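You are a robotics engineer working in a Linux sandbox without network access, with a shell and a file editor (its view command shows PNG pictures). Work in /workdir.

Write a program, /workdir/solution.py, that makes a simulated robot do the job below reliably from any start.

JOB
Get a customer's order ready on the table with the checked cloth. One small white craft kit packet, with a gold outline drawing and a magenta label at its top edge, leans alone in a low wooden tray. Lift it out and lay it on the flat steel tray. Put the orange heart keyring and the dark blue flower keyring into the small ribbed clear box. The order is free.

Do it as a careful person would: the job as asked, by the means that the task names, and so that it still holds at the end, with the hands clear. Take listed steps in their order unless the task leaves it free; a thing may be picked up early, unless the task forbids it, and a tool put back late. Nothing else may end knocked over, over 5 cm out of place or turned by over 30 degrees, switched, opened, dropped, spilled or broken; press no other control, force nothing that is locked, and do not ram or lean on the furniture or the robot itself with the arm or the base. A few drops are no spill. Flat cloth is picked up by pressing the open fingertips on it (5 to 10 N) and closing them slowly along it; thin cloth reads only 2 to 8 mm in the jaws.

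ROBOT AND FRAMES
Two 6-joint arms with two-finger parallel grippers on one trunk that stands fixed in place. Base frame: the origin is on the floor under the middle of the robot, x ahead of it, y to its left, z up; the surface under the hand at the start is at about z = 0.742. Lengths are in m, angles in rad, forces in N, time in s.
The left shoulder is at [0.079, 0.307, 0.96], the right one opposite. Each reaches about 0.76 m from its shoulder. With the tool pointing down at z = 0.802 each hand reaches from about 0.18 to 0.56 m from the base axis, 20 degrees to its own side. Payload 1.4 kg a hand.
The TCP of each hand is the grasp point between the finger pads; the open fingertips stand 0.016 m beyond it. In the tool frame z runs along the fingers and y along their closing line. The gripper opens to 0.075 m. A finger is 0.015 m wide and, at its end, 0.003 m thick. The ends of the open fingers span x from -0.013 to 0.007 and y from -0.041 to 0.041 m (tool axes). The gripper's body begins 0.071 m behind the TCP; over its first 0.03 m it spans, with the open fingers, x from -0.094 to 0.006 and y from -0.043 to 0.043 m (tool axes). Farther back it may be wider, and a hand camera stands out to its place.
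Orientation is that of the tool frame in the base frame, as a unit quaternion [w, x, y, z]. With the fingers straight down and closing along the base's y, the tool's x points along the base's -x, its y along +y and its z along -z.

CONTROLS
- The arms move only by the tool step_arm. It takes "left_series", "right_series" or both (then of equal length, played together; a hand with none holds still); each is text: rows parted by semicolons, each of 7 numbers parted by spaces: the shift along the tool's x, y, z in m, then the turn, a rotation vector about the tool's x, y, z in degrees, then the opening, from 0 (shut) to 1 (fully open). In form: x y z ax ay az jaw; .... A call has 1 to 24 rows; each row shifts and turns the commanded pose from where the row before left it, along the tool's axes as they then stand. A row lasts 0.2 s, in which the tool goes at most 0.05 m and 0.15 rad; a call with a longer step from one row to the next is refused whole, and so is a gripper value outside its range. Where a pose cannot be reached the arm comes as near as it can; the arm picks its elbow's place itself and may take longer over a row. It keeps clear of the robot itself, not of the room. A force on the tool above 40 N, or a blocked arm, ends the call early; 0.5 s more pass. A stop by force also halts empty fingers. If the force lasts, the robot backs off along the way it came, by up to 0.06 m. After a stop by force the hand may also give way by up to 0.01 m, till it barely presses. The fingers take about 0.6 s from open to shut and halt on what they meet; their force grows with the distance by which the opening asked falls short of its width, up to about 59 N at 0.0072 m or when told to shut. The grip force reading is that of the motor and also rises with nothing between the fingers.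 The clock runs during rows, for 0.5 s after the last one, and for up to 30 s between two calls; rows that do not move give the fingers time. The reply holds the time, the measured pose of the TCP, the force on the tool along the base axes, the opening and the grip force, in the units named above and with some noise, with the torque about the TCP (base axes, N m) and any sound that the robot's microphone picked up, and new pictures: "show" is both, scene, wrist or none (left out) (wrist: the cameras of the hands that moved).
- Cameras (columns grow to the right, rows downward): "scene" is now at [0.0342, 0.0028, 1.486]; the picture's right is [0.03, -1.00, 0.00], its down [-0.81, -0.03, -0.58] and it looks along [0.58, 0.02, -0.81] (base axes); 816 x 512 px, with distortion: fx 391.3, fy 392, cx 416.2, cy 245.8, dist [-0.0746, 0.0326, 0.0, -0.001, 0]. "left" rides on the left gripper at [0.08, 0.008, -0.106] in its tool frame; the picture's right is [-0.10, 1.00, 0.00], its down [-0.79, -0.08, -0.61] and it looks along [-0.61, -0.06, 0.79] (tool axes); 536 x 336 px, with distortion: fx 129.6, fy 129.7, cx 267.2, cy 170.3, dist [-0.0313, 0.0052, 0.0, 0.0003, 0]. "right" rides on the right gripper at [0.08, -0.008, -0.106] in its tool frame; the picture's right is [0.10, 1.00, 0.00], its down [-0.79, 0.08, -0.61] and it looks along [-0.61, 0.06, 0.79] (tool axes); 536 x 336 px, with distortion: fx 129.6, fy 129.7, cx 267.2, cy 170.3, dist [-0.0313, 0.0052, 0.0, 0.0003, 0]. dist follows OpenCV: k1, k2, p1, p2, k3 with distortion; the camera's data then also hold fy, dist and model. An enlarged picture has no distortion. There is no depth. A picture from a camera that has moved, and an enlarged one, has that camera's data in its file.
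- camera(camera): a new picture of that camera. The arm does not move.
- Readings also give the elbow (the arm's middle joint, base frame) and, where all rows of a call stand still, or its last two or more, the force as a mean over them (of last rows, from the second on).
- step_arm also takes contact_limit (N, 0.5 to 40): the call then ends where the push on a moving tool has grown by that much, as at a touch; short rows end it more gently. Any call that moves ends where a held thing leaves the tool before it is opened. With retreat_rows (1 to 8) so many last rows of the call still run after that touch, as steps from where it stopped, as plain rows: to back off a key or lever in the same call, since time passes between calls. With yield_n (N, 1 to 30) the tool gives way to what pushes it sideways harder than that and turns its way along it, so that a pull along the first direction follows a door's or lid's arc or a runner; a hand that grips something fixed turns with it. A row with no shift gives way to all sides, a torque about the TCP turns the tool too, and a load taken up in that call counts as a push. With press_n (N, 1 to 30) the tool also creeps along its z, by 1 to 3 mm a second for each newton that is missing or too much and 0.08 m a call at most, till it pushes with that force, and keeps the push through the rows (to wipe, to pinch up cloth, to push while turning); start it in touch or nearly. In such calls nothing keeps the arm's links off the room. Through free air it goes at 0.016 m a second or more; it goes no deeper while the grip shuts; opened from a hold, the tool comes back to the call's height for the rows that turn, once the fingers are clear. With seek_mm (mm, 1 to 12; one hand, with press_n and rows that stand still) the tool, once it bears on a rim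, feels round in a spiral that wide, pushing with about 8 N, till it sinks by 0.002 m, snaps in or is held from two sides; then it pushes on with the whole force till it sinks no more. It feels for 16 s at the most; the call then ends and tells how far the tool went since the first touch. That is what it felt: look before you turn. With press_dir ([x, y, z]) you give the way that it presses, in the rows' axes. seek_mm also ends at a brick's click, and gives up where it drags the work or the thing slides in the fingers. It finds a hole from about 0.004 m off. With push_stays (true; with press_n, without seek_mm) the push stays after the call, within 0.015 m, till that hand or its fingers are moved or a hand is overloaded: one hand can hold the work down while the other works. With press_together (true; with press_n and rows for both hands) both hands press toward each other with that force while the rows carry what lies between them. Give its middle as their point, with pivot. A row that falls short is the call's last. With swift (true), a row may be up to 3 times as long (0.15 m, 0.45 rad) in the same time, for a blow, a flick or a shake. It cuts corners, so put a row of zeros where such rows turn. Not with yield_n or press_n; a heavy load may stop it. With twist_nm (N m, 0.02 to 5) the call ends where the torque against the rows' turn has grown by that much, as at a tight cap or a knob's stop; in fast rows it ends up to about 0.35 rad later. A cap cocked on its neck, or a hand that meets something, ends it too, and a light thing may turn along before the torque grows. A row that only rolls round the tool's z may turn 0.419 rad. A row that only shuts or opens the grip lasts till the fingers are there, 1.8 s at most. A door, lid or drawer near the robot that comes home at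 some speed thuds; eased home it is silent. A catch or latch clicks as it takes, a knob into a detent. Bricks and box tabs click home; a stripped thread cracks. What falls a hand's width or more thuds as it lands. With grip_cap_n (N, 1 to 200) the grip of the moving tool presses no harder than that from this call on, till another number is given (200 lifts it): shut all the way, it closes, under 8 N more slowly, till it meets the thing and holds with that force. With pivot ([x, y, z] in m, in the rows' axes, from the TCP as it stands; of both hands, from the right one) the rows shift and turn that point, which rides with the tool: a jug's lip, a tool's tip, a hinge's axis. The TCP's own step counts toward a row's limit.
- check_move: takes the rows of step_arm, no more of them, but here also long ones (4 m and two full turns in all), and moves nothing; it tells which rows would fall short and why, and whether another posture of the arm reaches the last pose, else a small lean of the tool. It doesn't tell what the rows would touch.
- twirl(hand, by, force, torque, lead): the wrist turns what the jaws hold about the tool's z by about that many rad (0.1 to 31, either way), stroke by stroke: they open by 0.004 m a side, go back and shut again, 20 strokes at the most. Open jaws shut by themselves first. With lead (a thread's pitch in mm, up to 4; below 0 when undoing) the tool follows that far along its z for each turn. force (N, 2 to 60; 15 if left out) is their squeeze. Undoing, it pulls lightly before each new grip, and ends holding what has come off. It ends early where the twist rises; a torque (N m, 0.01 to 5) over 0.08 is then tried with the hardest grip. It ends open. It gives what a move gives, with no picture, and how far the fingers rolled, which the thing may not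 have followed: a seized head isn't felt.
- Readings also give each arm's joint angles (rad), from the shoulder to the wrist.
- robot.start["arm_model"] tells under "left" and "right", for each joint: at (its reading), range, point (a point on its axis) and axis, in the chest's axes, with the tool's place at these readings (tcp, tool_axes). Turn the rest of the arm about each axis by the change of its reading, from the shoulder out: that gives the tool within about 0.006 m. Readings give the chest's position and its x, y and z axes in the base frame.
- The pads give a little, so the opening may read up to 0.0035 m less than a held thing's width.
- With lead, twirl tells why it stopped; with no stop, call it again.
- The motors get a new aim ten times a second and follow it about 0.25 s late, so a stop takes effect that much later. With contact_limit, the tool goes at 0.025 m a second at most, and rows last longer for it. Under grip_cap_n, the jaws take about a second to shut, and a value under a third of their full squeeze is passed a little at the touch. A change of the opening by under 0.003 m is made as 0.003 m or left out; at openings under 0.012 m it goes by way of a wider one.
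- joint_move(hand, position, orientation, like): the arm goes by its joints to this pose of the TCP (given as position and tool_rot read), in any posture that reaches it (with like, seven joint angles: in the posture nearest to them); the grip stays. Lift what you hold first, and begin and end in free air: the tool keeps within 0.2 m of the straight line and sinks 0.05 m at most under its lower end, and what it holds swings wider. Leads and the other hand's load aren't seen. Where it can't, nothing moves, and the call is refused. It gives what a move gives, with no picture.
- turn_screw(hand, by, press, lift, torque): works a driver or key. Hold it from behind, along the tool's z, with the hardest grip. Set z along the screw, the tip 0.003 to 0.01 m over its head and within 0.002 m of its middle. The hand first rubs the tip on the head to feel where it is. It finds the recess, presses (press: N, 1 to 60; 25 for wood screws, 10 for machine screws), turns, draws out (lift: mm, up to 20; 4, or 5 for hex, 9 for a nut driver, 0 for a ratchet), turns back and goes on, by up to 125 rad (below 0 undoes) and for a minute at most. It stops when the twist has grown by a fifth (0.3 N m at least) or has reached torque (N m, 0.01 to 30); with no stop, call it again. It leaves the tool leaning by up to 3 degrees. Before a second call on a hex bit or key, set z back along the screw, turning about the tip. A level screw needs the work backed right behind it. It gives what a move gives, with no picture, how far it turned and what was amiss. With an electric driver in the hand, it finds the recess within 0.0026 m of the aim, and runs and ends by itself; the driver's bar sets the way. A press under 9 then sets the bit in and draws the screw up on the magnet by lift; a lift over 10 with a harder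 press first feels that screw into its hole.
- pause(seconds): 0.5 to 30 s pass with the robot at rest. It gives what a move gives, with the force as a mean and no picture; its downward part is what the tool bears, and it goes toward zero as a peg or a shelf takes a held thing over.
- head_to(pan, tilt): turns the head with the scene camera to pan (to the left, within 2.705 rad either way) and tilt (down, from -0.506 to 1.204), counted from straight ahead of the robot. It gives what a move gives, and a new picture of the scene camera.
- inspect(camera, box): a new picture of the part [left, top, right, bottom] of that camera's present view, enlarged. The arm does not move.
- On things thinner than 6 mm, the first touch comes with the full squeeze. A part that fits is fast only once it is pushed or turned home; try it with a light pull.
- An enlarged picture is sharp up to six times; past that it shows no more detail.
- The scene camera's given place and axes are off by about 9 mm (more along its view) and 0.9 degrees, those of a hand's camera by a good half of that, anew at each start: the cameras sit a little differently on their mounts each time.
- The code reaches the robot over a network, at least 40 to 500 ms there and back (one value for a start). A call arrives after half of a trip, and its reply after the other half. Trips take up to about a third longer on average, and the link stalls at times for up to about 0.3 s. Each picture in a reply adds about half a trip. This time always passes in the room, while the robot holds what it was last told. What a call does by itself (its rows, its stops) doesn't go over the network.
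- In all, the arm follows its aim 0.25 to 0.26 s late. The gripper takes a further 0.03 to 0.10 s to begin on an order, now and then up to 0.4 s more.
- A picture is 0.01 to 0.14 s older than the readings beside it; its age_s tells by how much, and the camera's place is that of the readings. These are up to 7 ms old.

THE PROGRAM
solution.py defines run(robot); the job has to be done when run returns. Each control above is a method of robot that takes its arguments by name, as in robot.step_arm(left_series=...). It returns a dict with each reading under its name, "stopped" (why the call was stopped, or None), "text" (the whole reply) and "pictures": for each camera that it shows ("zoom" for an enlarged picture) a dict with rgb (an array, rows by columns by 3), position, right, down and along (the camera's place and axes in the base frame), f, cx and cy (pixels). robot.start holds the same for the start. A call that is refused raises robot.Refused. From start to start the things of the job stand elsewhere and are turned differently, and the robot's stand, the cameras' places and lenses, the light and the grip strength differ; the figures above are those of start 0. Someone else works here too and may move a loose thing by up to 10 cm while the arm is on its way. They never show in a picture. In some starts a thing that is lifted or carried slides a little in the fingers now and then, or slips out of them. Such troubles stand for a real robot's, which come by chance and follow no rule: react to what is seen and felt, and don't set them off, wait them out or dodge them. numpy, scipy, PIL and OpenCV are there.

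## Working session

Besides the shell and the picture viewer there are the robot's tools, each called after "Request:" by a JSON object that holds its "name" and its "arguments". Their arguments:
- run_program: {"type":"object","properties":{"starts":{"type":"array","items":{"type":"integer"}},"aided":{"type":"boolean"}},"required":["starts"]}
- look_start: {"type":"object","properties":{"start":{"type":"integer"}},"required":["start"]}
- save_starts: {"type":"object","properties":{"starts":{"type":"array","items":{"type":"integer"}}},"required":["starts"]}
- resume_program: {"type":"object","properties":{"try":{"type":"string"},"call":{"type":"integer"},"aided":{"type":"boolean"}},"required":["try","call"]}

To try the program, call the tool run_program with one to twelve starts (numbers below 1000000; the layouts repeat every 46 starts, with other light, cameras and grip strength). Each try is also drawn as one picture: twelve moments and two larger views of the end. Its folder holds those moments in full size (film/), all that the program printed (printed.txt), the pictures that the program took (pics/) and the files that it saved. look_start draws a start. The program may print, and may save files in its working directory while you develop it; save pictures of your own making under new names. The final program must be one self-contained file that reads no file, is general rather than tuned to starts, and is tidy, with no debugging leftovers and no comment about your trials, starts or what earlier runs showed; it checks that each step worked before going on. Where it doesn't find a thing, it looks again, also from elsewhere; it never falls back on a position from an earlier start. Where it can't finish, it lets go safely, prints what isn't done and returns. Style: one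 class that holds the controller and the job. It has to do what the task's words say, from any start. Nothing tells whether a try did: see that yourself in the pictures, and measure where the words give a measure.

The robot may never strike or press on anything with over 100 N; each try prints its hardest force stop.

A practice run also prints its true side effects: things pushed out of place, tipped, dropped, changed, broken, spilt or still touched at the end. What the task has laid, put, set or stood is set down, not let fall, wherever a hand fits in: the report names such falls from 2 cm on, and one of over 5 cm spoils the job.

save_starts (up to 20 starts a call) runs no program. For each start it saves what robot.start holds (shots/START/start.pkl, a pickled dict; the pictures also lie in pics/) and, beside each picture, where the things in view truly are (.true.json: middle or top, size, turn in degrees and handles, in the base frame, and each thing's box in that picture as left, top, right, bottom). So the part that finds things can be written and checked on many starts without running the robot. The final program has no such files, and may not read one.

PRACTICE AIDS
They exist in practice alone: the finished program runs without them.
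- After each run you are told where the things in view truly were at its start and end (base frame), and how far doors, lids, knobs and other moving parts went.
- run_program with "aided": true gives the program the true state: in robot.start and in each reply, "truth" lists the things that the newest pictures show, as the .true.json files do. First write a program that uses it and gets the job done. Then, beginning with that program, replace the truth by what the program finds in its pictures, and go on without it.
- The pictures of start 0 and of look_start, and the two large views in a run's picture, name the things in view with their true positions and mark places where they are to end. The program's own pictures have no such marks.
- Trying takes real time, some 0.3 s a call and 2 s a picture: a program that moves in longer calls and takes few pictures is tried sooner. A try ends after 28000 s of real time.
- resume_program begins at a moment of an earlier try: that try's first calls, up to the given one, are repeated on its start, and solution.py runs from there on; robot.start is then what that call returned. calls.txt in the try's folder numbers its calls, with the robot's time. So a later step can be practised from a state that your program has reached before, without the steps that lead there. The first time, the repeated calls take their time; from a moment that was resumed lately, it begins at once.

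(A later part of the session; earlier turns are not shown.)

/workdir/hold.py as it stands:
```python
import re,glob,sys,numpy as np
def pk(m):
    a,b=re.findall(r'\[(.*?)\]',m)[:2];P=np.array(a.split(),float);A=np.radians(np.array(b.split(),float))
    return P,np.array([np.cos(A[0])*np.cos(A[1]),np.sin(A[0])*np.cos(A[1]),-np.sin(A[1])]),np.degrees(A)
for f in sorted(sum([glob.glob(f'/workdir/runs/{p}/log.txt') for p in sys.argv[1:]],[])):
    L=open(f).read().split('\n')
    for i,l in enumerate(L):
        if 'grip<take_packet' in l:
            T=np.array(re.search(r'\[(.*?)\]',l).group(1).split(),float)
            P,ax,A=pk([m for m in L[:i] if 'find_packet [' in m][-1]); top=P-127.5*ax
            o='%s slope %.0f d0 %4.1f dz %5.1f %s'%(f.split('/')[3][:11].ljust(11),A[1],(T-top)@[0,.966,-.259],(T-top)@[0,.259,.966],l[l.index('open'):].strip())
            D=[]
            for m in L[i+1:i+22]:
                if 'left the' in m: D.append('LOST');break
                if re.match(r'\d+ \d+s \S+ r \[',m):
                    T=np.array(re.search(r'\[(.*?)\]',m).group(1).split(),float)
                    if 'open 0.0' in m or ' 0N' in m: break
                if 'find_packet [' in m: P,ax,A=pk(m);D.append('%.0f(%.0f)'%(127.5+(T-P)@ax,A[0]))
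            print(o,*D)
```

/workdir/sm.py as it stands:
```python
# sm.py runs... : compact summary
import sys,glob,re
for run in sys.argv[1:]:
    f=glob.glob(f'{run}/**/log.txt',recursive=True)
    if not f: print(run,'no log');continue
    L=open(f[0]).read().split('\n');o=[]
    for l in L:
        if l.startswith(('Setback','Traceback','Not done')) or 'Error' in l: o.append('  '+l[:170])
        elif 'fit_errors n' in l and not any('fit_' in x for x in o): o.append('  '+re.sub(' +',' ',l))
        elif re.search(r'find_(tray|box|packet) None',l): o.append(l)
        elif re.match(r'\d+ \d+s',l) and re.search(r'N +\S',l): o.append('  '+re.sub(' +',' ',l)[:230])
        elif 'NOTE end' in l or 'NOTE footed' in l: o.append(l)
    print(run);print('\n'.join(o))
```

Request:
{"name": "run_program", "arguments": {"starts": [99,96,98,111,46,64,66,67,68,69,70,71], "aided": true}}

```text
start 99: the program ran to its end; ended at 140 s after 93 calls; force stops 0; side effects: none; picture: runs/019_start99/film.png
truly, at the start (base frame, m): bird small batik kit middle [0.58, 0.317, 0.827], turned 180.0 degrees; bun tray middle [0.55, 0.1, 0.751], turned 180.0 degrees; heart keyring middle [0.446, -0.076, 0.745], turned 86.0 degrees; ribbed clear box middle [0.453, -0.227, 0.767], turned 99.0 degrees; flower keyring middle [0.592, -0.038, 0.745], turned -99.0 degrees; wooden small kit tray middle [0.56, 0.32, 0.82], turned 180.0 degrees
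truly, at the end (base frame, m): bird small batik kit middle [0.58, 0.317, 0.827], turned 180.0 degrees; bun tray middle [0.55, 0.1, 0.751], turned 180.0 degrees; heart keyring middle [0.446, -0.227, 0.749], turned 101.0 degrees; ribbed clear box middle [0.453, -0.227, 0.767], turned 99.0 degrees; flower keyring middle [0.461, -0.238, 0.755], turned -126.0 degrees; wooden small kit tray middle [0.56, 0.32, 0.82], turned 180.0 degrees

start 96: the program ran to its end; ended at 225 s after 122 calls; force stops 0; side effects: none; picture: runs/019_start96/film.png
truly, at the start (base frame, m): bird small batik kit middle [0.579, 0.217, 0.827], turned 180.0 degrees; bun tray middle [0.55, 0.0, 0.751], turned 180.0 degrees; heart keyring middle [0.463, -0.156, 0.745], turned -121.0 degrees; ribbed clear box middle [0.476, -0.26, 0.767], turned 86.0 degrees; flower keyring middle [0.587, -0.259, 0.745], turned -3.0 degrees; wooden small kit tray middle [0.56, 0.22, 0.82], turned 180.0 degrees; heart keyring middle [0.738, -0.136, 0.949], turned -141.0 degrees; wooden big kit tray middle [0.735, 0.515, 1.03], turned 180.0 degrees
truly, at the end (base frame, m): bird small batik kit middle [0.549, -0.012, 0.764], turned 90.0 degrees; bun tray middle [0.55, 0.0, 0.751], turned 180.0 degrees; heart keyring middle [0.437, -0.3, 0.749], turned -83.0 degrees; ribbed clear box middle [0.441, -0.305, 0.767], turned 89.0 degrees; flower keyring middle [0.444, -0.3, 0.755], turned -48.0 degrees; wooden small kit tray middle [0.56, 0.22, 0.82], turned 180.0 degrees

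start 98: the program ran to its end; ended at 232 s after 120 calls; force stops 0; side effects: none; picture: runs/019_start98/film.png
truly, at the start (base frame, m): bird small batik kit middle [0.529, 0.217, 0.827], turned 180.0 degrees; bun tray middle [0.5, 0.0, 0.751], turned 180.0 degrees; heart keyring middle [0.368, -0.153, 0.745], turned 63.0 degrees; ribbed clear box middle [0.427, -0.254, 0.767], turned -174.0 degrees; flower keyring middle [0.542, -0.156, 0.745], turned -1.0 degrees; wooden small kit tray middle [0.51, 0.22, 0.82], turned 180.0 degrees; heart keyring middle [0.688, -0.136, 0.949], turned -141.0 degrees; wooden big kit tray middle [0.685, 0.515, 1.03], turned 180.0 degrees; star keyring middle [0.689, -0.138, 1.169], turned -141.0 degrees; star keyring middle [0.735, -0.194, 0.949], turned -141.0 degrees; butterfly large batik kit middle [0.685, 0.486, 1.104], turned 180.0 degrees; fish large batik kit middle [0.685, 0.477, 1.106], turned 180.0 degrees; flower large batik kit middle [0.685, 0.469, 1.111], turned 180.0 degrees; turtle large batik kit middle [0.685, 0.46, 1.119], turned 180.0 degrees
truly, at the end (base frame, m): bird small batik kit middle [0.508, -0.013, 0.758], turned 90.0 degrees; bun tray middle [0.5, 0.0, 0.751], turned 180.0 degrees; heart keyring middle [0.421, -0.331, 0.749], turned 100.0 degrees; ribbed clear box middle [0.426, -0.332, 0.767], turned -171.0 degrees; flower keyring middle [0.427, -0.33, 0.756], turned -41.0 degrees; wooden big kit tray middle [0.685, 0.515, 1.03], turned 180.0 degrees; wooden small kit tray middle [0.51, 0.22, 0.82], turned 180.0 degrees; butterfly large batik kit middle [0.685, 0.486, 1.104], turned 180.0 degrees; fish large batik kit middle [0.685, 0.477, 1.106], turned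 180.0 degrees; flower large batik kit middle [0.685, 0.469, 1.111], turned 180.0 degrees; turtle large batik kit middle [0.685, 0.46, 1.119], turned 180.0 degrees

start 111: the program ran to its end; ended at 214 s after 127 calls; force stops 0; side effects: none; picture: runs/019_start111/film.png
truly, at the start (base frame, m): bird small batik kit middle [0.53, 0.267, 0.827], turned 180.0 degrees; bun tray middle [0.5, 0.05, 0.751], turned 180.0 degrees; heart keyring middle [0.379, -0.091, 0.745], turned 100.0 degrees; ribbed clear box middle [0.382, -0.228, 0.767], turned -176.0 degrees; flower keyring middle [0.545, -0.278, 0.745], turned -33.0 degrees; wooden small kit tray middle [0.51, 0.27, 0.82], turned 180.0 degrees; wooden big kit tray middle [0.685, 0.565, 1.03], turned 180.0 degrees; heart keyring middle [0.688, -0.086, 0.949], turned -141.0 degrees; flower large batik kit middle [0.685, 0.519, 1.111], turned 180.0 degrees; fish large batik kit middle [0.685, 0.527, 1.106], turned 180.0 degrees; turtle large batik kit middle [0.685, 0.51, 1.119], turned 180.0 degrees; butterfly large batik kit middle [0.685, 0.536, 1.104], turned 180.0 degrees; star keyring middle [0.689, -0.088, 1.169], turned -141.0 degrees
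truly, at the end (base frame, m): bird small batik kit middle [0.509, 0.05, 0.761], turned 91.0 degrees; bun tray middle [0.5, 0.05, 0.751], turned 180.0 degrees; heart keyring middle [0.38, -0.228, 0.749], turned 52.0 degrees; ribbed clear box middle [0.382, -0.228, 0.767], turned -176.0 degrees; flower keyring middle [0.381, -0.227, 0.756], turned -98.0 degrees; wooden small kit tray middle [0.51, 0.27, 0.82], turned 180.0 degrees; wooden big kit tray middle [0.685, 0.565, 1.03], turned 180.0 degrees

start 46: the program ran to its end; ended at 247 s after 135 calls; force stops 0; side effects: none; picture: runs/019_start46/film.png
truly, at the start (base frame, m): bird small batik kit middle [0.529, 0.217, 0.827], turned 180.0 degrees; bun tray middle [0.5, 0.0, 0.751], turned 180.0 degrees; heart keyring middle [0.361, -0.199, 0.745], turned -116.0 degrees; ribbed clear box middle [0.405, -0.338, 0.767], turned -125.0 degrees; flower keyring middle [0.538, -0.186, 0.745], turned -65.0 degrees; wooden small kit tray middle [0.51, 0.22, 0.82], turned 180.0 degrees; heart keyring middle [0.688, -0.136, 0.949], turned -141.0 degrees; wooden big kit tray middle [0.685, 0.515, 1.03], turned 180.0 degrees; star keyring middle [0.689, -0.138, 1.169], turned -141.0 degrees; fish large batik kit middle [0.685, 0.477, 1.106], turned 180.0 degrees; butterfly large batik kit middle [0.685, 0.486, 1.104], turned 180.0 degrees; flower large batik kit middle [0.685, 0.469, 1.111], turned 180.0 degrees; turtle large batik kit middle [0.685, 0.46, 1.119], turned 180.0 degrees; star keyring middle [0.735, -0.194, 0.949], turned -141.0 degrees
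truly, at the end (base frame, m): bird small batik kit middle [0.508, -0.013, 0.758], turned 89.0 degrees; bun tray middle [0.5, 0.0, 0.751], turned 180.0 degrees; heart keyring middle [0.391, -0.335, 0.749], turned 102.0 degrees; ribbed clear box middle [0.404, -0.338, 0.767], turned -125.0 degrees; flower keyring middle [0.402, -0.338, 0.756], turned -129.0 degrees; wooden big kit tray middle [0.685, 0.515, 1.03], turned 180.0 degrees; wooden small kit tray middle [0.51, 0.22, 0.82], turned 180.0 degrees; butterfly large batik kit middle [0.685, 0.486, 1.104], turned 180.0 degrees; fish large batik kit middle [0.685, 0.477, 1.106], turned 180.0 degrees; flower large batik kit middle [0.685, 0.469, 1.111], turned 180.0 degrees; turtle large batik kit middle [0.685, 0.46, 1.119], turned 180.0 degrees

start 64: the program ran to its end; ended at 225 s after 134 calls; force stops 0; side effects: none; picture: runs/019_start64/film.png
truly, at the start (base frame, m): bird small batik kit middle [0.53, 0.267, 0.827], turned 180.0 degrees; bun tray middle [0.5, 0.05, 0.751], turned 180.0 degrees; heart keyring middle [0.368, -0.133, 0.745], turned 98.0 degrees; ribbed clear box middle [0.515, -0.278, 0.767], turned -17.0 degrees; flower keyring middle [0.454, -0.107, 0.745], turned -126.0 degrees; wooden small kit tray middle [0.51, 0.27, 0.82], turned 180.0 degrees; heart keyring middle [0.688, -0.086, 0.949], turned -141.0 degrees; wooden big kit tray middle [0.685, 0.565, 1.03], turned 180.0 degrees; flower large batik kit middle [0.685, 0.519, 1.111], turned 180.0 degrees; turtle large batik kit middle [0.685, 0.51, 1.119], turned 180.0 degrees; fish large batik kit middle [0.685, 0.527, 1.106], turned 180.0 degrees; butterfly large batik kit middle [0.685, 0.536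, 1.104], turned 180.0 degrees; star keyring middle [0.689, -0.088, 1.169], turned -141.0 degrees; star keyring middle [0.735, -0.144, 0.949], turned -141.0 degrees
truly, at the end (base frame, m): bird small batik kit middle [0.499, 0.04, 0.764], turned 90.0 degrees; bun tray middle [0.499, 0.05, 0.751], turned 180.0 degrees; heart keyring middle [0.518, -0.274, 0.749], turned -15.0 degrees; ribbed clear box middle [0.515, -0.277, 0.767], turned -17.0 degrees; flower keyring middle [0.518, -0.277, 0.756], turned -107.0 degrees; wooden small kit tray middle [0.51, 0.268, 0.82], turned 180.0 degrees; wooden big kit tray middle [0.685, 0.565, 1.03], turned 180.0 degrees; fish large batik kit middle [0.685, 0.527, 1.106], turned 180.0 degrees; butterfly large batik kit middle [0.685, 0.536, 1.104], turned 180.0 degrees; flower large batik kit middle [0.685, 0.519, 1.111], turned 180.0 degrees; turtle large batik kit middle [0.685, 0.51, 1.119], turned 180.0 degrees

start 66: the program ran to its end; ended at 225 s after 144 calls; force stops 0; side effects: none; picture: runs/019_start66/film.png
truly, at the start (base frame, m): bird small batik kit middle [0.53, 0.317, 0.827], turned 180.0 degrees; bun tray middle [0.5, 0.1, 0.751], turned 180.0 degrees; heart keyring middle [0.369, -0.066, 0.745], turned -86.0 degrees; ribbed clear box middle [0.416, -0.234, 0.767], turned -26.0 degrees; flower keyring middle [0.509, -0.081, 0.745], turned -84.0 degrees; wooden small kit tray middle [0.51, 0.32, 0.82], turned 180.0 degrees; heart keyring middle [0.688, -0.036, 0.949], turned -141.0 degrees; star keyring middle [0.735, -0.094, 0.949], turned -141.0 degrees; star keyring middle [0.689, -0.038, 1.169], turned -141.0 degrees; wooden big kit tray middle [0.685, 0.615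, 1.03], turned 180.0 degrees
truly, at the end (base frame, m): bird small batik kit middle [0.515, 0.082, 0.759], turned 91.0 degrees; bun tray middle [0.498, 0.1, 0.751], turned 180.0 degrees; heart keyring middle [0.416, -0.233, 0.749], turned -110.0 degrees; ribbed clear box middle [0.416, -0.234, 0.767], turned -26.0 degrees; flower keyring middle [0.412, -0.242, 0.756], turned -147.0 degrees; wooden small kit tray middle [0.51, 0.321, 0.82], turned 180.0 degrees; wooden big kit tray middle [0.685, 0.615, 1.03], turned 180.0 degrees; flower large batik kit middle [0.685, 0.569, 1.111], turned 180.0 degrees; fish large batik kit middle [0.685, 0.577, 1.106], turned 180.0 degrees; turtle large batik kit middle [0.685, 0.56, 1.119], turned 180.0 degrees; butterfly large batik kit middle [0.685, 0.586, 1.104], turned 180.0 degrees

start 67: the program ran to its end; ended at 205 s after 110 calls; force stops 0; side effects: none; picture: runs/019_start67/film.png
truly, at the start (base frame, m): bird small batik kit middle [0.58, 0.267, 0.827], turned 180.0 degrees; bun tray middle [0.55, 0.05, 0.751], turned 180.0 degrees; heart keyring middle [0.472, -0.129, 0.745], turned 52.0 degrees; ribbed clear box middle [0.531, -0.282, 0.767], turned -173.0 degrees; flower keyring middle [0.6, -0.146, 0.745], turned -96.0 degrees; wooden small kit tray middle [0.56, 0.27, 0.82], turned 180.0 degrees; heart keyring middle [0.738, -0.086, 0.949], turned -141.0 degrees
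truly, at the end (base frame, m): bird small batik kit middle [0.557, 0.046, 0.761], turned 90.0 degrees; bun tray middle [0.55, 0.05, 0.751], turned 180.0 degrees; heart keyring middle [0.531, -0.288, 0.749], turned -178.0 degrees; ribbed clear box middle [0.531, -0.282, 0.767], turned -173.0 degrees; flower keyring middle [0.535, -0.282, 0.756], turned -82.0 degrees; wooden small kit tray middle [0.56, 0.27, 0.82], turned 180.0 degrees

start 68: the program ran to its end; ended at 224 s after 117 calls; force stops 0; side effects: none; picture: runs/019_start68/film.png
truly, at the start (base frame, m): bird small batik kit middle [0.53, 0.267, 0.827], turned 180.0 degrees; bun tray middle [0.5, 0.05, 0.751], turned 180.0 degrees; heart keyring middle [0.388, -0.271, 0.745], turned 46.0 degrees; ribbed clear box middle [0.524, -0.213, 0.767], turned -80.0 degrees; flower keyring middle [0.553, -0.111, 0.745], turned -158.0 degrees; wooden small kit tray middle [0.51, 0.27, 0.82], turned 180.0 degrees; heart keyring middle [0.688, -0.086, 0.949], turned -141.0 degrees; star keyring middle [0.735, -0.144, 0.949], turned -141.0 degrees; wooden big kit tray middle [0.685, 0.565, 1.03], turned 180.0 degrees; flower large batik kit middle [0.685, 0.519, 1.111], turned 180.0 degrees; fish large batik kit middle [0.685, 0.527, 1.106], turned 180.0 degrees; butterfly large batik kit middle [0.685, 0.536, 1.104], turned 180.0 degrees; turtle large batik kit middle [0.685, 0.51, 1.119], turned 180.0 degrees; pegboard stand middle [0.756, -0.155, 1.06], turned 129.0 degrees; flower keyring middle [0.778, -0.2, 0.949], turned -141.0 degrees
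truly, at the end (base frame, m): bird small batik kit middle [0.511, 0.033, 0.759], turned 89.0 degrees; bun tray middle [0.5, 0.05, 0.751], turned 180.0 degrees; heart keyring middle [0.524, -0.218, 0.749], turned 180.0 degrees; ribbed clear box middle [0.525, -0.212, 0.767], turned -81.0 degrees; flower keyring middle [0.517, -0.203, 0.756], turned 49.0 degrees; wooden small kit tray middle [0.51, 0.27, 0.82], turned 180.0 degrees; wooden big kit tray middle [0.685, 0.565, 1.03], turned 180.0 degrees; butterfly large batik kit middle [0.685, 0.536, 1.104], turned 180.0 degrees; fish large batik kit middle [0.685, 0.527, 1.106], turned 180.0 degrees; flower large batik kit middle [0.685, 0.519, 1.111], turned 180.0 degrees; turtle large batik kit middle [0.685, 0.51, 1.119], turned 180.0 degrees

start 69: the program ran to its end; ended at 318 s after 197 calls; force stops 1, the hardest at 40 N; side effects: keyring on the floor; clear box was pushed out of place; picture: runs/019_start69/film.png
truly, at the start (base frame, m): bird small batik kit middle [0.529, 0.217, 0.827], turned 180.0 degrees; bun tray middle [0.5, 0.0, 0.751], turned 180.0 degrees; heart keyring middle [0.401, -0.239, 0.745], turned -11.0 degrees; ribbed clear box middle [0.529, -0.316, 0.767], turned 102.0 degrees; flower keyring middle [0.45, -0.146, 0.745], turned 114.0 degrees; wooden small kit tray middle [0.51, 0.22, 0.82], turned 180.0 degrees; heart keyring middle [0.688, -0.136, 0.949], turned -141.0 degrees; wooden big kit tray middle [0.685, 0.515, 1.03], turned 180.0 degrees; star keyring middle [0.735, -0.194, 0.949], turned -141.0 degrees; star keyring middle [0.689, -0.138, 1.169], turned -141.0 degrees; fish large batik kit middle [0.685, 0.477, 1.106], turned 180.0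 degrees; butterfly large batik kit middle [0.685, 0.486, 1.104], turned 180.0 degrees; flower large batik kit middle [0.685, 0.469, 1.111], turned 180.0 degrees; turtle large batik kit middle [0.685, 0.46, 1.119], turned 180.0 degrees; pegboard stand middle [0.756, -0.205, 1.06], turned 129.0 degrees; flower keyring middle [0.778, -0.25, 0.949], turned -141.0 degrees
truly, at the end (base frame, m): bird small batik kit middle [0.508, -0.007, 0.764], turned 90.0 degrees; bun tray middle [0.501, 0.004, 0.751], turned -180.0 degrees; heart keyring middle [0.556, -0.401, 0.749], turned 29.0 degrees; ribbed clear box middle [0.559, -0.407, 0.767], turned 120.0 degrees; flower keyring middle [-0.001, -0.727, 0.003], turned 132.0 degrees; flower keyring middle [0.778, -0.25, 0.949], turned -141.0 degrees; star keyring middle [0.735, -0.194, 0.949], turned -141.0 degrees; heart keyring middle [0.688, -0.136, 0.949], turned -141.0 degrees; pegboard stand middle [0.756, -0.205, 1.06], turned 129.0 degrees; heart keyring middle [0.778, -0.248, 1.169], turned -141.0 degrees; wooden small kit tray middle [0.51, 0.219, 0.82], turned 180.0 degrees; star keyring middle [0.689, -0.138, 1.169], turned -141.0 degrees; wooden big kit tray middle [0.685, 0.515, 1.03], turned 180.0 degrees; butterfly large batik kit middle [0.685, 0.486, 1.104], turned 180.0 degrees; fish large batik kit middle [0.685, 0.477, 1.106], turned 180.0 degrees; flower large batik kit middle [0.685, 0.469, 1.111], turned 180.0 degrees

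start 70: the program ran to its end; ended at 393 s after 225 calls; force stops 1, the hardest at 40 N; side effects: none; picture: runs/019_start70/film.png
truly, at the start (base frame, m): bird small batik kit middle [0.53, 0.267, 0.827], turned 180.0 degrees; bun tray middle [0.5, 0.05, 0.751], turned 180.0 degrees; heart keyring middle [0.354, -0.154, 0.745], turned 174.0 degrees; ribbed clear box middle [0.518, -0.279, 0.767], turned 90.0 degrees; flower keyring middle [0.539, -0.178, 0.745], turned -92.0 degrees; wooden small kit tray middle [0.51, 0.27, 0.82], turned 180.0 degrees; heart keyring middle [0.688, -0.086, 0.949], turned -141.0 degrees; star keyring middle [0.735, -0.144, 0.949], turned -141.0 degrees; star keyring middle [0.689, -0.088, 1.169], turned -141.0 degrees; wooden big kit tray middle [0.685, 0.565, 1.03], turned 180.0 degrees; flower large batik kit middle [0.685, 0.519, 1.111], turned 180.0 degrees; fish large batik kit middle [0.685, 0.527, 1.106], turned 180.0 degrees; turtle large batik kit middle [0.685, 0.51, 1.119], turned 180.0 degrees; butterfly large batik kit middle [0.685, 0.536, 1.104], turned 180.0 degrees; pegboard stand middle [0.756, -0.155, 1.06], turned 129.0 degrees; flower keyring middle [0.778, -0.2, 0.949], turned -141.0 degrees
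truly, at the end (base frame, m): bird small batik kit middle [0.495, 0.037, 0.758], turned 90.0 degrees; bun tray middle [0.499, 0.05, 0.751], turned 180.0 degrees; heart keyring middle [0.516, -0.285, 0.756], turned -178.0 degrees; ribbed clear box middle [0.517, -0.279, 0.767], turned 90.0 degrees; flower keyring middle [0.519, -0.281, 0.749], turned -3.0 degrees; wooden small kit tray middle [0.511, 0.271, 0.82], turned -180.0 degrees; wooden big kit tray middle [0.685, 0.565, 1.03], turned 180.0 degrees; fish large batik kit middle [0.685, 0.527, 1.106], turned 180.0 degrees; butterfly large batik kit middle [0.685, 0.536, 1.104], turned 180.0 degrees; flower large batik kit middle [0.685, 0.519, 1.111], turned 180.0 degrees; turtle large batik kit middle [0.685, 0.51, 1.119], turned 180.0 degrees

start 71: the program ran to its end; ended at 236 s after 122 calls; force stops 0; side effects: none; picture: runs/019_start71/film.png
truly, at the start (base frame, m): bird small batik kit middle [0.53, 0.267, 0.827], turned 180.0 degrees; bun tray middle [0.5, 0.05, 0.751], turned 180.0 degrees; heart keyring middle [0.397, -0.1, 0.745], turned 66.0 degrees; ribbed clear box middle [0.496, -0.271, 0.767], turned -70.0 degrees; flower keyring middle [0.536, -0.106, 0.745], turned -161.0 degrees; wooden small kit tray middle [0.51, 0.27, 0.82], turned 180.0 degrees; heart keyring middle [0.688, -0.086, 0.949], turned -141.0 degrees; wooden big kit tray middle [0.685, 0.565, 1.03], turned 180.0 degrees; star keyring middle [0.689, -0.088, 1.169], turned -141.0 degrees; star keyring middle [0.735, -0.144, 0.949], turned -141.0 degrees; flower large batik kit middle [0.685, 0.519, 1.111], turned 180.0 degrees; fish large batik kit middle [0.685, 0.527, 1.106], turned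 180.0 degrees; butterfly large batik kit middle [0.685, 0.536, 1.104], turned 180.0 degrees; turtle large batik kit middle [0.685, 0.51, 1.119], turned 180.0 degrees
truly, at the end (base frame, m): bird small batik kit middle [0.511, 0.04, 0.764], turned 90.0 degrees; bun tray middle [0.499, 0.05, 0.751], turned 180.0 degrees; heart keyring middle [0.504, -0.274, 0.749], turned -157.0 degrees; ribbed clear box middle [0.497, -0.271, 0.767], turned -70.0 degrees; flower keyring middle [0.494, -0.277, 0.756], turned 150.0 degrees; wooden small kit tray middle [0.51, 0.269, 0.82], turned 180.0 degrees; wooden big kit tray middle [0.685, 0.565, 1.03], turned 180.0 degrees; butterfly large batik kit middle [0.685, 0.536, 1.104], turned 180.0 degrees; fish large batik kit middle [0.685, 0.527, 1.106], turned 180.0 degrees; flower large batik kit middle [0.685, 0.519, 1.111], turned 180.0 degrees; turtle large batik kit middle [0.685, 0.51, 1.119], turned 180.0 degrees
```

```bash
cd /workdir && python3 sm.py runs/019_* | cut -c1-260; python3 hold.py '019_*'
```

```text
runs/019_start111
   fit_errors n7 dq [ 0. -0.1 0.1 2.3 1.5 -3. ] base [14.9 1.8 -0.9] cam [-0.6 -0.4 -0.1] [-2.2 3.4 8.3] res [1.9 4.3 1.5] last [ 0.5 -0.9 0.7]
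  Setback: the fingers missed the dark blue flower keyring
   NOTE end [509.  50. 761.] 91.0 2
runs/019_start46
   fit_errors n7 dq [ 0.2 -0.3 0.2 -4. 1.7 -2.4] base [25.6 1.3 2.8] cam [-1. 0.2 -0. ] [-0.1 -3.7 1.3] res [1.1 2.8 0.6] last [ 0.3 -1.2 0.2]
  Setback: the fingers missed the orange heart keyring
   NOTE end [508. -13. 758.] 89.0 4
runs/019_start64
   fit_errors n7 dq [-0.3 0.1 -0.4 1.9 0.5 -4.7] base [ 6.9 6.8 -1.4] cam [-0.6 -1. -0.1] [ 3.3 -1.4 -0.4] res [1.2 1.1 1.3] last [0.1 0. 0.8]
  Setback: the fingers missed the dark blue flower keyring
   NOTE end [499.  40. 764.] 90.0 0
runs/019_start66
   fit_errors n7 dq [-0.5 -0.1 0. -0.5 -0.4 0.7] base [-6. -2. 0.9] cam [-0. -0.4 0. ] [ 4.6 0.8 -4.1] res [2.1 3.7 3.1] last [ 0.3 -0.7 0.3]
  Setback: the fingers missed the dark blue flower keyring
  108 172s follow<park<lay_packet l [481.1 371.9 893. ] F [-0. 1. -3.] open 0.0 40N stopped in row 6 (right hand): the held thing left the tool; the commanded pose is now the measured one
  Setback: the left hand was stopped: stopped in row 6 (right hand): the held thing left the tool; the commanded pose is now the measured one
   NOTE end [515.  82. 759.] 91.0 4
runs/019_start67
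   fit_errors n7 dq [-0. -0.3 0.2 3.2 0.8 2.8] base [-18.2 7.7 -2.7] cam [-0.8 -0.4 0.1] [ 2.4 -1.3 -4.7] res [0.9 3.1 1. ] last [ 0.6 -1.5 0.3]
   NOTE end [557.  46. 761.] 90.0 2
runs/019_start68
   fit_errors n7 dq [ 0.7 -0.3 0.4 1.5 2.6 -1. ] base [ 6.3 5.9 -0.7] cam [ 0. -0.3 -0. ] [ 6.9 0. -2.5] res [0.8 2.4 0.9] last [ 0.2 -0.8 0.7]
   NOTE end [511.  33. 759.] 89.0 4
runs/019_start69
   fit_errors n7 dq [ 0.2 0.1 -0.3 4.4 1.4 -0. ] base [19.7 3.8 -3.7] cam [-0.3 0. 0. ] [-4.3 -0.6 -2.7] res [0.5 1.8 0.8] last [ 0.3 -1.5 0.8]
  59 97s follow<travel<drop_charm r [ 461.6 -145.8 833.8] F [-0. -0. -2.] open 22.0 0N stopped in row 1 (right hand): the held thing left the tool; the commanded pose is now the measured one
  66 104s grip<put_back<stow r [ 465.8 -143.9 765.6] F [1. 0. 1.] open 12.1 0N right hand out of reach, approached as far as the arm can: row 1 (row 1: the arm can't take that pose from this posture; short by 0.0 m and 0.052 rad)
  Setback: the right hand was stopped: out of reach
  83 132s grip<pick_charm<stow r [ 469.6 -132.3 758.6] F [1. 0. 2.] open 43.0 0N right hand out of reach, approached as far as the arm can: row 1 (row 1: the arm can't take that pose from this posture; short by 0.0 m and 0.07 rad)
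  Setback: the right hand was stopped: out of reach
   find_box None
   find_box None
   find_box None
  110 176s follow<settle<put_back r [ 453.4 -127. 760.8] F [-0. 0. 1.] open 39.4 22N stopped in row 4 (right hand): the force on the tool passed its limit at 40 N (the readings are from after the stop); the commanded pose is now the
  Setback: the right hand was stopped: stopped in row 4 (right hand): the force on the tool passed its limit at 40 N (the readings are from after the stop); the commanded p
  116 191s follow<travel<stow r [ 565.7 -409.3 872.3] F [-2. 0. -1.] open 75.1 0N heard: thud, thud
  Setback: the dark blue flower keyring doesn't show in the box
  Setback: the dark blue flower keyring doesn't show in the box
  Setback: the dark blue flower keyring doesn't show in the box
  Setback: the dark blue flower keyring doesn't show in the box
  Traceback (most recent call last):
  RuntimeError: the dark blue flower keyring doesn't show in the box
  Traceback (most recent call last):
  KeyError: 'too many setbacks'
runs/019_start70
   fit_errors n7 dq [-0.9 0.2 -0.3 3.2 -1.7 -1.4] base [-1.4 1.8 -0.9] cam [-0.3 -0.6 -0.1] [-1.5 4.4 0.3] res [1.8 3.1 3.2] last [ 0.3 -0.5 0.3]
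  35 66s grip<pick_charm<stow r [ 338. -151.8 761.9] F [-2. 0. 4.] open 68.6 0N right hand out of reach, approached as far as the arm can: row 1 (row 1: the arm can't take that pose from this posture; short by 0.0 m and 0.052 rad)
  Setback: the right hand was stopped: out of reach
  53 99s grip<pick_charm<stow r [ 337.4 -149.9 761.8] F [-1. 0. 3.] open 74.6 0N right hand out of reach, approached as far as the arm can: row 1 (row 1: the arm can't take that pose from this posture; short by 0.0 m and 0.052 rad)
  Setback: the right hand was stopped: out of reach
  62 119s follow<settle<pick_charm r [ 346.7 -148.7 760.6] F [0. 1. 2.] open 64.7 0N stopped in row 2 (right hand): the force on the tool passed its limit at 40 N (the readings are from after the stop); the commanded pose is now the
  Setback: the right hand was stopped: stopped in row 2 (right hand): the force on the tool passed its limit at 40 N (the readings are from after the stop); the commanded p
  Setback: the fingers missed the orange heart keyring
  Setback: the fingers missed the orange heart keyring
  Setback: the fingers missed the orange heart keyring
   NOTE end [495.  37. 758.] 90.0 4
runs/019_start71
   fit_errors n7 dq [-0.4 -0.7 0.7 -2.2 -0.8 -1.5] base [-9.1 -5.4 0.4] cam [-0.2 -0.1 0. ] [ 4.6 -4.1 2. ] res [0.4 2. 1.5] last [ 0.3 -0.2 -0.2]
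   NOTE end [511.  40. 764.] 90.0 0
runs/019_start96
   fit_errors n7 dq [ 0.1 -0.1 -0.4 0.6 1.1 -1.8] base [ 0.7 1. -1.8] cam [-0.4 -0.3 -0.1] [1.1 2.2 4.3] res [0.4 2.2 0.6] last [ 0.1 -0.6 0.6]
   NOTE end [549. -12. 764.] 90.0 0
runs/019_start98
   fit_errors n7 dq [ 0.4 -0.8 0.3 -3.9 1.2 1.4] base [-13. -9.6 0.5] cam [0. 0.3 0.1] [ 1.6 -1.8 1.6] res [1.3 2.8 0.8] last [ 0.1 -0.6 0. ]
   find_box None
   NOTE end [508. -13. 758.] 90.0 4
runs/019_start99
   fit_errors n7 dq [-0.9 0.3 -0.2 0.5 -1.6 -3.4] base [ 8. -0.2 0.6] cam [ 0.3 -0.5 -0.1] [-6.9 -0.1 -1.8] res [1.5 1.5 2.4] last [ 0.3 -0.4 0.5]
   find_packet None
  Setback: the packet isn't in sight
   find_packet None
  Setback: the packet isn't in sight
   find_packet None
  Setback: the packet isn't in sight
   find_packet None
  Setback: the packet isn't in sight
   find_packet None
  Setback: the packet isn't in sight
   find_packet None
  Setback: the packet isn't in sight
   find_packet None
  Setback: the packet isn't in sight
   find_packet None
  Traceback (most recent call last):
  RuntimeError: the packet isn't in sight
  Traceback (most recent call last):
  KeyError: 'too many setbacks'
019_start11 slope 49 d0 15.7 dz  -8.1 open 20.5 22N 12(93) 22(1) 21(1)
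019_start46 slope 49 d0 16.3 dz -10.8 open 20.6 22N 11(93) 21(1) 20(0)
019_start64 slope 49 d0 18.7 dz  -8.3 open 23.2 22N 17(93) 27(1) 27(-0)
019_start66 slope 49 d0 16.8 dz  -9.0 open 20.6 22N LOST
019_start67 slope 49 d0 17.2 dz -10.4 open 20.6 21N 13(92) 23(1) 23(0)
019_start68 slope 49 d0 16.1 dz  -9.1 open 21.2 20N 15(93) 23(0) 23(-0)
019_start69 slope 49 d0 16.1 dz  -9.7 open 20.2 22N 8(94) 13(1) 14(-0)
019_start70 slope 46 d0 20.8 dz -10.4 open 31.2 24N 18(91) 24(0) 23(0)
019_start71 slope 49 d0 16.3 dz  -9.8 open 22.3 22N 16(93) 21(-1) 22(0)
019_start96 slope 49 d0 16.8 dz  -9.1 open 21.5 23N 13(94) 24(1) 23(-0)
019_start98 slope 49 d0 16.6 dz  -9.7 open 20.7 23N 8(91) 16(1) 8(-1)
```

```bash
cd /workdir && for s in 111 46 64 66; do echo == $s; grep -n -B12 -A1 'Setback: the fingers missed' runs/019_start$s/log.txt | cut -c1-170; done; ls runs/019_start99 runs/019_start69 runs/019_start70
```

```text
== 111
62-   find_charm heart[ 395.3 -239.4  142.1]
63-   find_charm flower[ 544.5 -291.3   57. ]
64-48 85s follow<travel<pick_charm r [ 546.3 -291.7  831.8] F [-11.   0.  -1.] open 60.7 0N  
65-   fit_errors n11 dq [-0.   0.1 -0.1  2.2  1.4 -2.9] base [14.6  1.6 -1. ] cam [-0.5 -0.5 -0.1] [-2.   3.   7.6] res [2.2 5.1 1.4] last [ 0.1 -0.1 -0. ]
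66-   find_charm flower[ 544.7 -291.1   60. ]
67-51 86s follow<settle<pick_charm r [ 544.  -291.   772.7] F [ 1. -1.  3.] open 60.7 0N  
68-52 87s follow<settle<pick_charm r [ 543.3 -293.5  772.8] F [-9.  0.  2.] open 60.7 0N  
69-   settled [-0.5 -0.8 -0.3] [-0.   0.4  0. ] q [  1.  54.  72.  46.  78. -55.]
70-53 89s follow<settle<pick_charm r [ 545.7 -291.5  758.7] F [ 0. -0.  2.] open 60.7 0N  
71-   settled [1.9 1.2 1.6] [-0.  -0.1  0.3] q [  2.  55.  73.  43.  78. -55.]
72-54 93s grip<pick_charm<stow r [ 546.2 -292.3  759.3] F [3. 1. 3.] open 0.0 45N  
73-55 94s grip<pick_charm<stow r [ 547.7 -292.7  759.4] F [ 1. -1.  3.] open 11.9 0N  
74:Setback: the fingers missed the dark blue flower keyring
75-56 96s follow<rise<park r [ 547.  -292.3  869. ] F [ 4.  0. -1.] open 11.9 0N  
== 46
36-25 54s follow<travel<pick_charm r [ 350.8 -199.6  829. ] F [-0.  0.  1.] open 65.0 0N  
37-   fit_errors n8 dq [ 0.2 -0.5  0.4 -3.9  1.7 -2.4] base [-19.5   1.4   1.9] cam [-1.   0.1 -0. ] [-0.7 -3.8  1. ] res [0.7 3.1 0.7] last [ 0.2 -0.1  0.1]
38-   find_charm heart[ 350.9 -201.4  334.6]
39-28 57s follow<settle<pick_charm r [ 353.9 -202.7  773.3] F [-1.  1.  2.] open 65.0 0N  
40-   settled [ 1.1 -0.3  0.2] [-0.2  0.3 -0.1] q [ 16.  28. 120.  27.  96.  43.]
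41-29 58s follow<settle<pick_charm r [ 349.5 -203.9  758.3] F [-1. -1.  6.] open 64.8 0N  
42-30 59s follow<settle<pick_charm r [ 350.3 -203.2  759.1] F [-6. -2.  6.] open 64.8 0N  
43-31 60s follow<settle<pick_charm r [ 350.3 -203.3  758.9] F [-4.  0.  6.] open 64.8 0N  
44-32 61s follow<settle<pick_charm r [ 350.4 -203.2  759.1] F [-2. -1.  7.] open 64.8 0N  
45-   settled [-2.4 -0.9  2. ] [-0.3  0.8 -0. ] q [ 16.  31. 121.  24.  96.  43.]
46-33 67s grip<pick_charm<stow r [ 353.4 -202.4  758.5] F [-2. -2.  7.] open 0.0 4N  
47-34 68s grip<pick_charm<stow r [ 355.8 -199.9  758.9] F [-2. -1.  6.] open 12.0 0N  
48:Setback: the fingers missed the orange heart keyring
49-35 70s follow<rise<park r [ 354.5 -201.6  872.2] F [-1.  1. -3.] open 12.0 0N  
== 64
65-49 90s follow<travel<pick_charm r [446.1 -96.6 829.3] F [-8. -4.  0.] open 61.1 0N  
66-   fit_errors n11 dq [-0.4 -0.  -0.4  2.   0.3 -4.6] base [ 6.6  6.2 -1.4] cam [-0.5 -0.8 -0.1] [ 2.6 -1.1 -0. ] res [1.6 2.3 1.3] last [ 0.1 -0.2  0.1]
67-   find_charm flower[449.7 -99.1 315. ]
68-52 92s follow<settle<pick_charm r [447.6 -97.2 772.7] F [-2. -0.  2.] open 61.1 0N  
69-   settled [-0.8  0.5 -0.4] [-0.3  0.1  0.4] q [ 27.  45.  88.  41. 101.  75.]
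70-53 93s follow<settle<pick_charm r [449.9 -97.8 759.9] F [1. 1. 6.] open 61.1 0N  
71-54 94s follow<settle<pick_charm r [449.7 -97.2 760. ] F [1. 1. 5.] open 61.1 0N  
72-55 95s follow<settle<pick_charm r [449.7 -97.1 759.9] F [-0.  1.  6.] open 61.1 0N  
73-56 96s follow<settle<pick_charm r [449.2 -97.  759.5] F [-0.  0.  7.] open 61.1 0N  
74-   settled [0.8 0.8 2.4] [ 0.  -0.2  0.2] q [ 27.  47.  89.  38. 101.  75.]
75-57 100s grip<pick_charm<stow r [446.6 -98.8 759.1] F [-1. -0.  7.] open 0.3 3N  
76-58 101s grip<pick_charm<stow r [449.2 -96.5 759.2] F [-2. -1.  6.] open 12.4 0N  
77:Setback: the fingers missed the dark blue flower keyring
78-59 102s follow<rise<park r [450.7 -97.3 869.4] F [-4. -0. -3.] open 12.4 0N  
== 66
65-   find_box [ 414.  -238.   -25.3]
66-   find_charm heart[ 412.  -237.2  346.1]
67-   find_charm flower[496.5 -83.7   3. ]
68-52 88s follow<travel<pick_charm r [488.2 -81.7 829.7] F [-4. -3.  1.] open 61.1 0N  
69-   fit_errors n11 dq [-0.5  0.4 -0.3 -0.6 -0.3  0.7] base [-7.  -2.8  1.6] cam [ 0.  -0.5  0. ] [ 5.1  0.4 -4.5] res [2.6 4.1 2.6] last [-0.1 -0.1 -0.2]
70-   find_charm flower[497.  -83.3   6. ]
71-55 90s follow<settle<pick_charm r [492.4 -83.  772.7] F [-1. -0.  3.] open 61.1 0N  
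72-   settled [-0.4  0.7 -0.8] [ 0.1  0.2 -0.4] q [28. 50. 82. 28. 98. 20.]
73-56 91s follow<settle<pick_charm r [493.2 -83.9 758.9] F [-2.  0.  3.] open 61.1 0N  
74-   settled [ 0.3 -0.2  1.5] [ 0.1 -0.   0.2] q [28. 51. 83. 26. 98. 19.]
75-57 95s grip<pick_charm<stow r [494.1 -85.  759.1] F [-4. -1.  2.] open 0.0 19N  
76-58 96s grip<pick_charm<stow r [494.1 -83.4 760. ] F [0. 0. 1.] open 12.0 0N  
77:Setback: the fingers missed the dark blue flower keyring
78-59 98s follow<rise<park r [495.1 -84.6 870. ] F [ 4.  3. -2.] open 12.0 0N  
runs/019_start69:
calls.txt
film
film.png
log.pkl
log.txt
pics
printed.txt
solution.py

runs/019_start70:
calls.txt
film
film.png
log.pkl
log.txt
pics
printed.txt
solution.py

runs/019_start99:
calls.txt
film
film.png
log.pkl
log.txt
pics
printed.txt
solution.py
```

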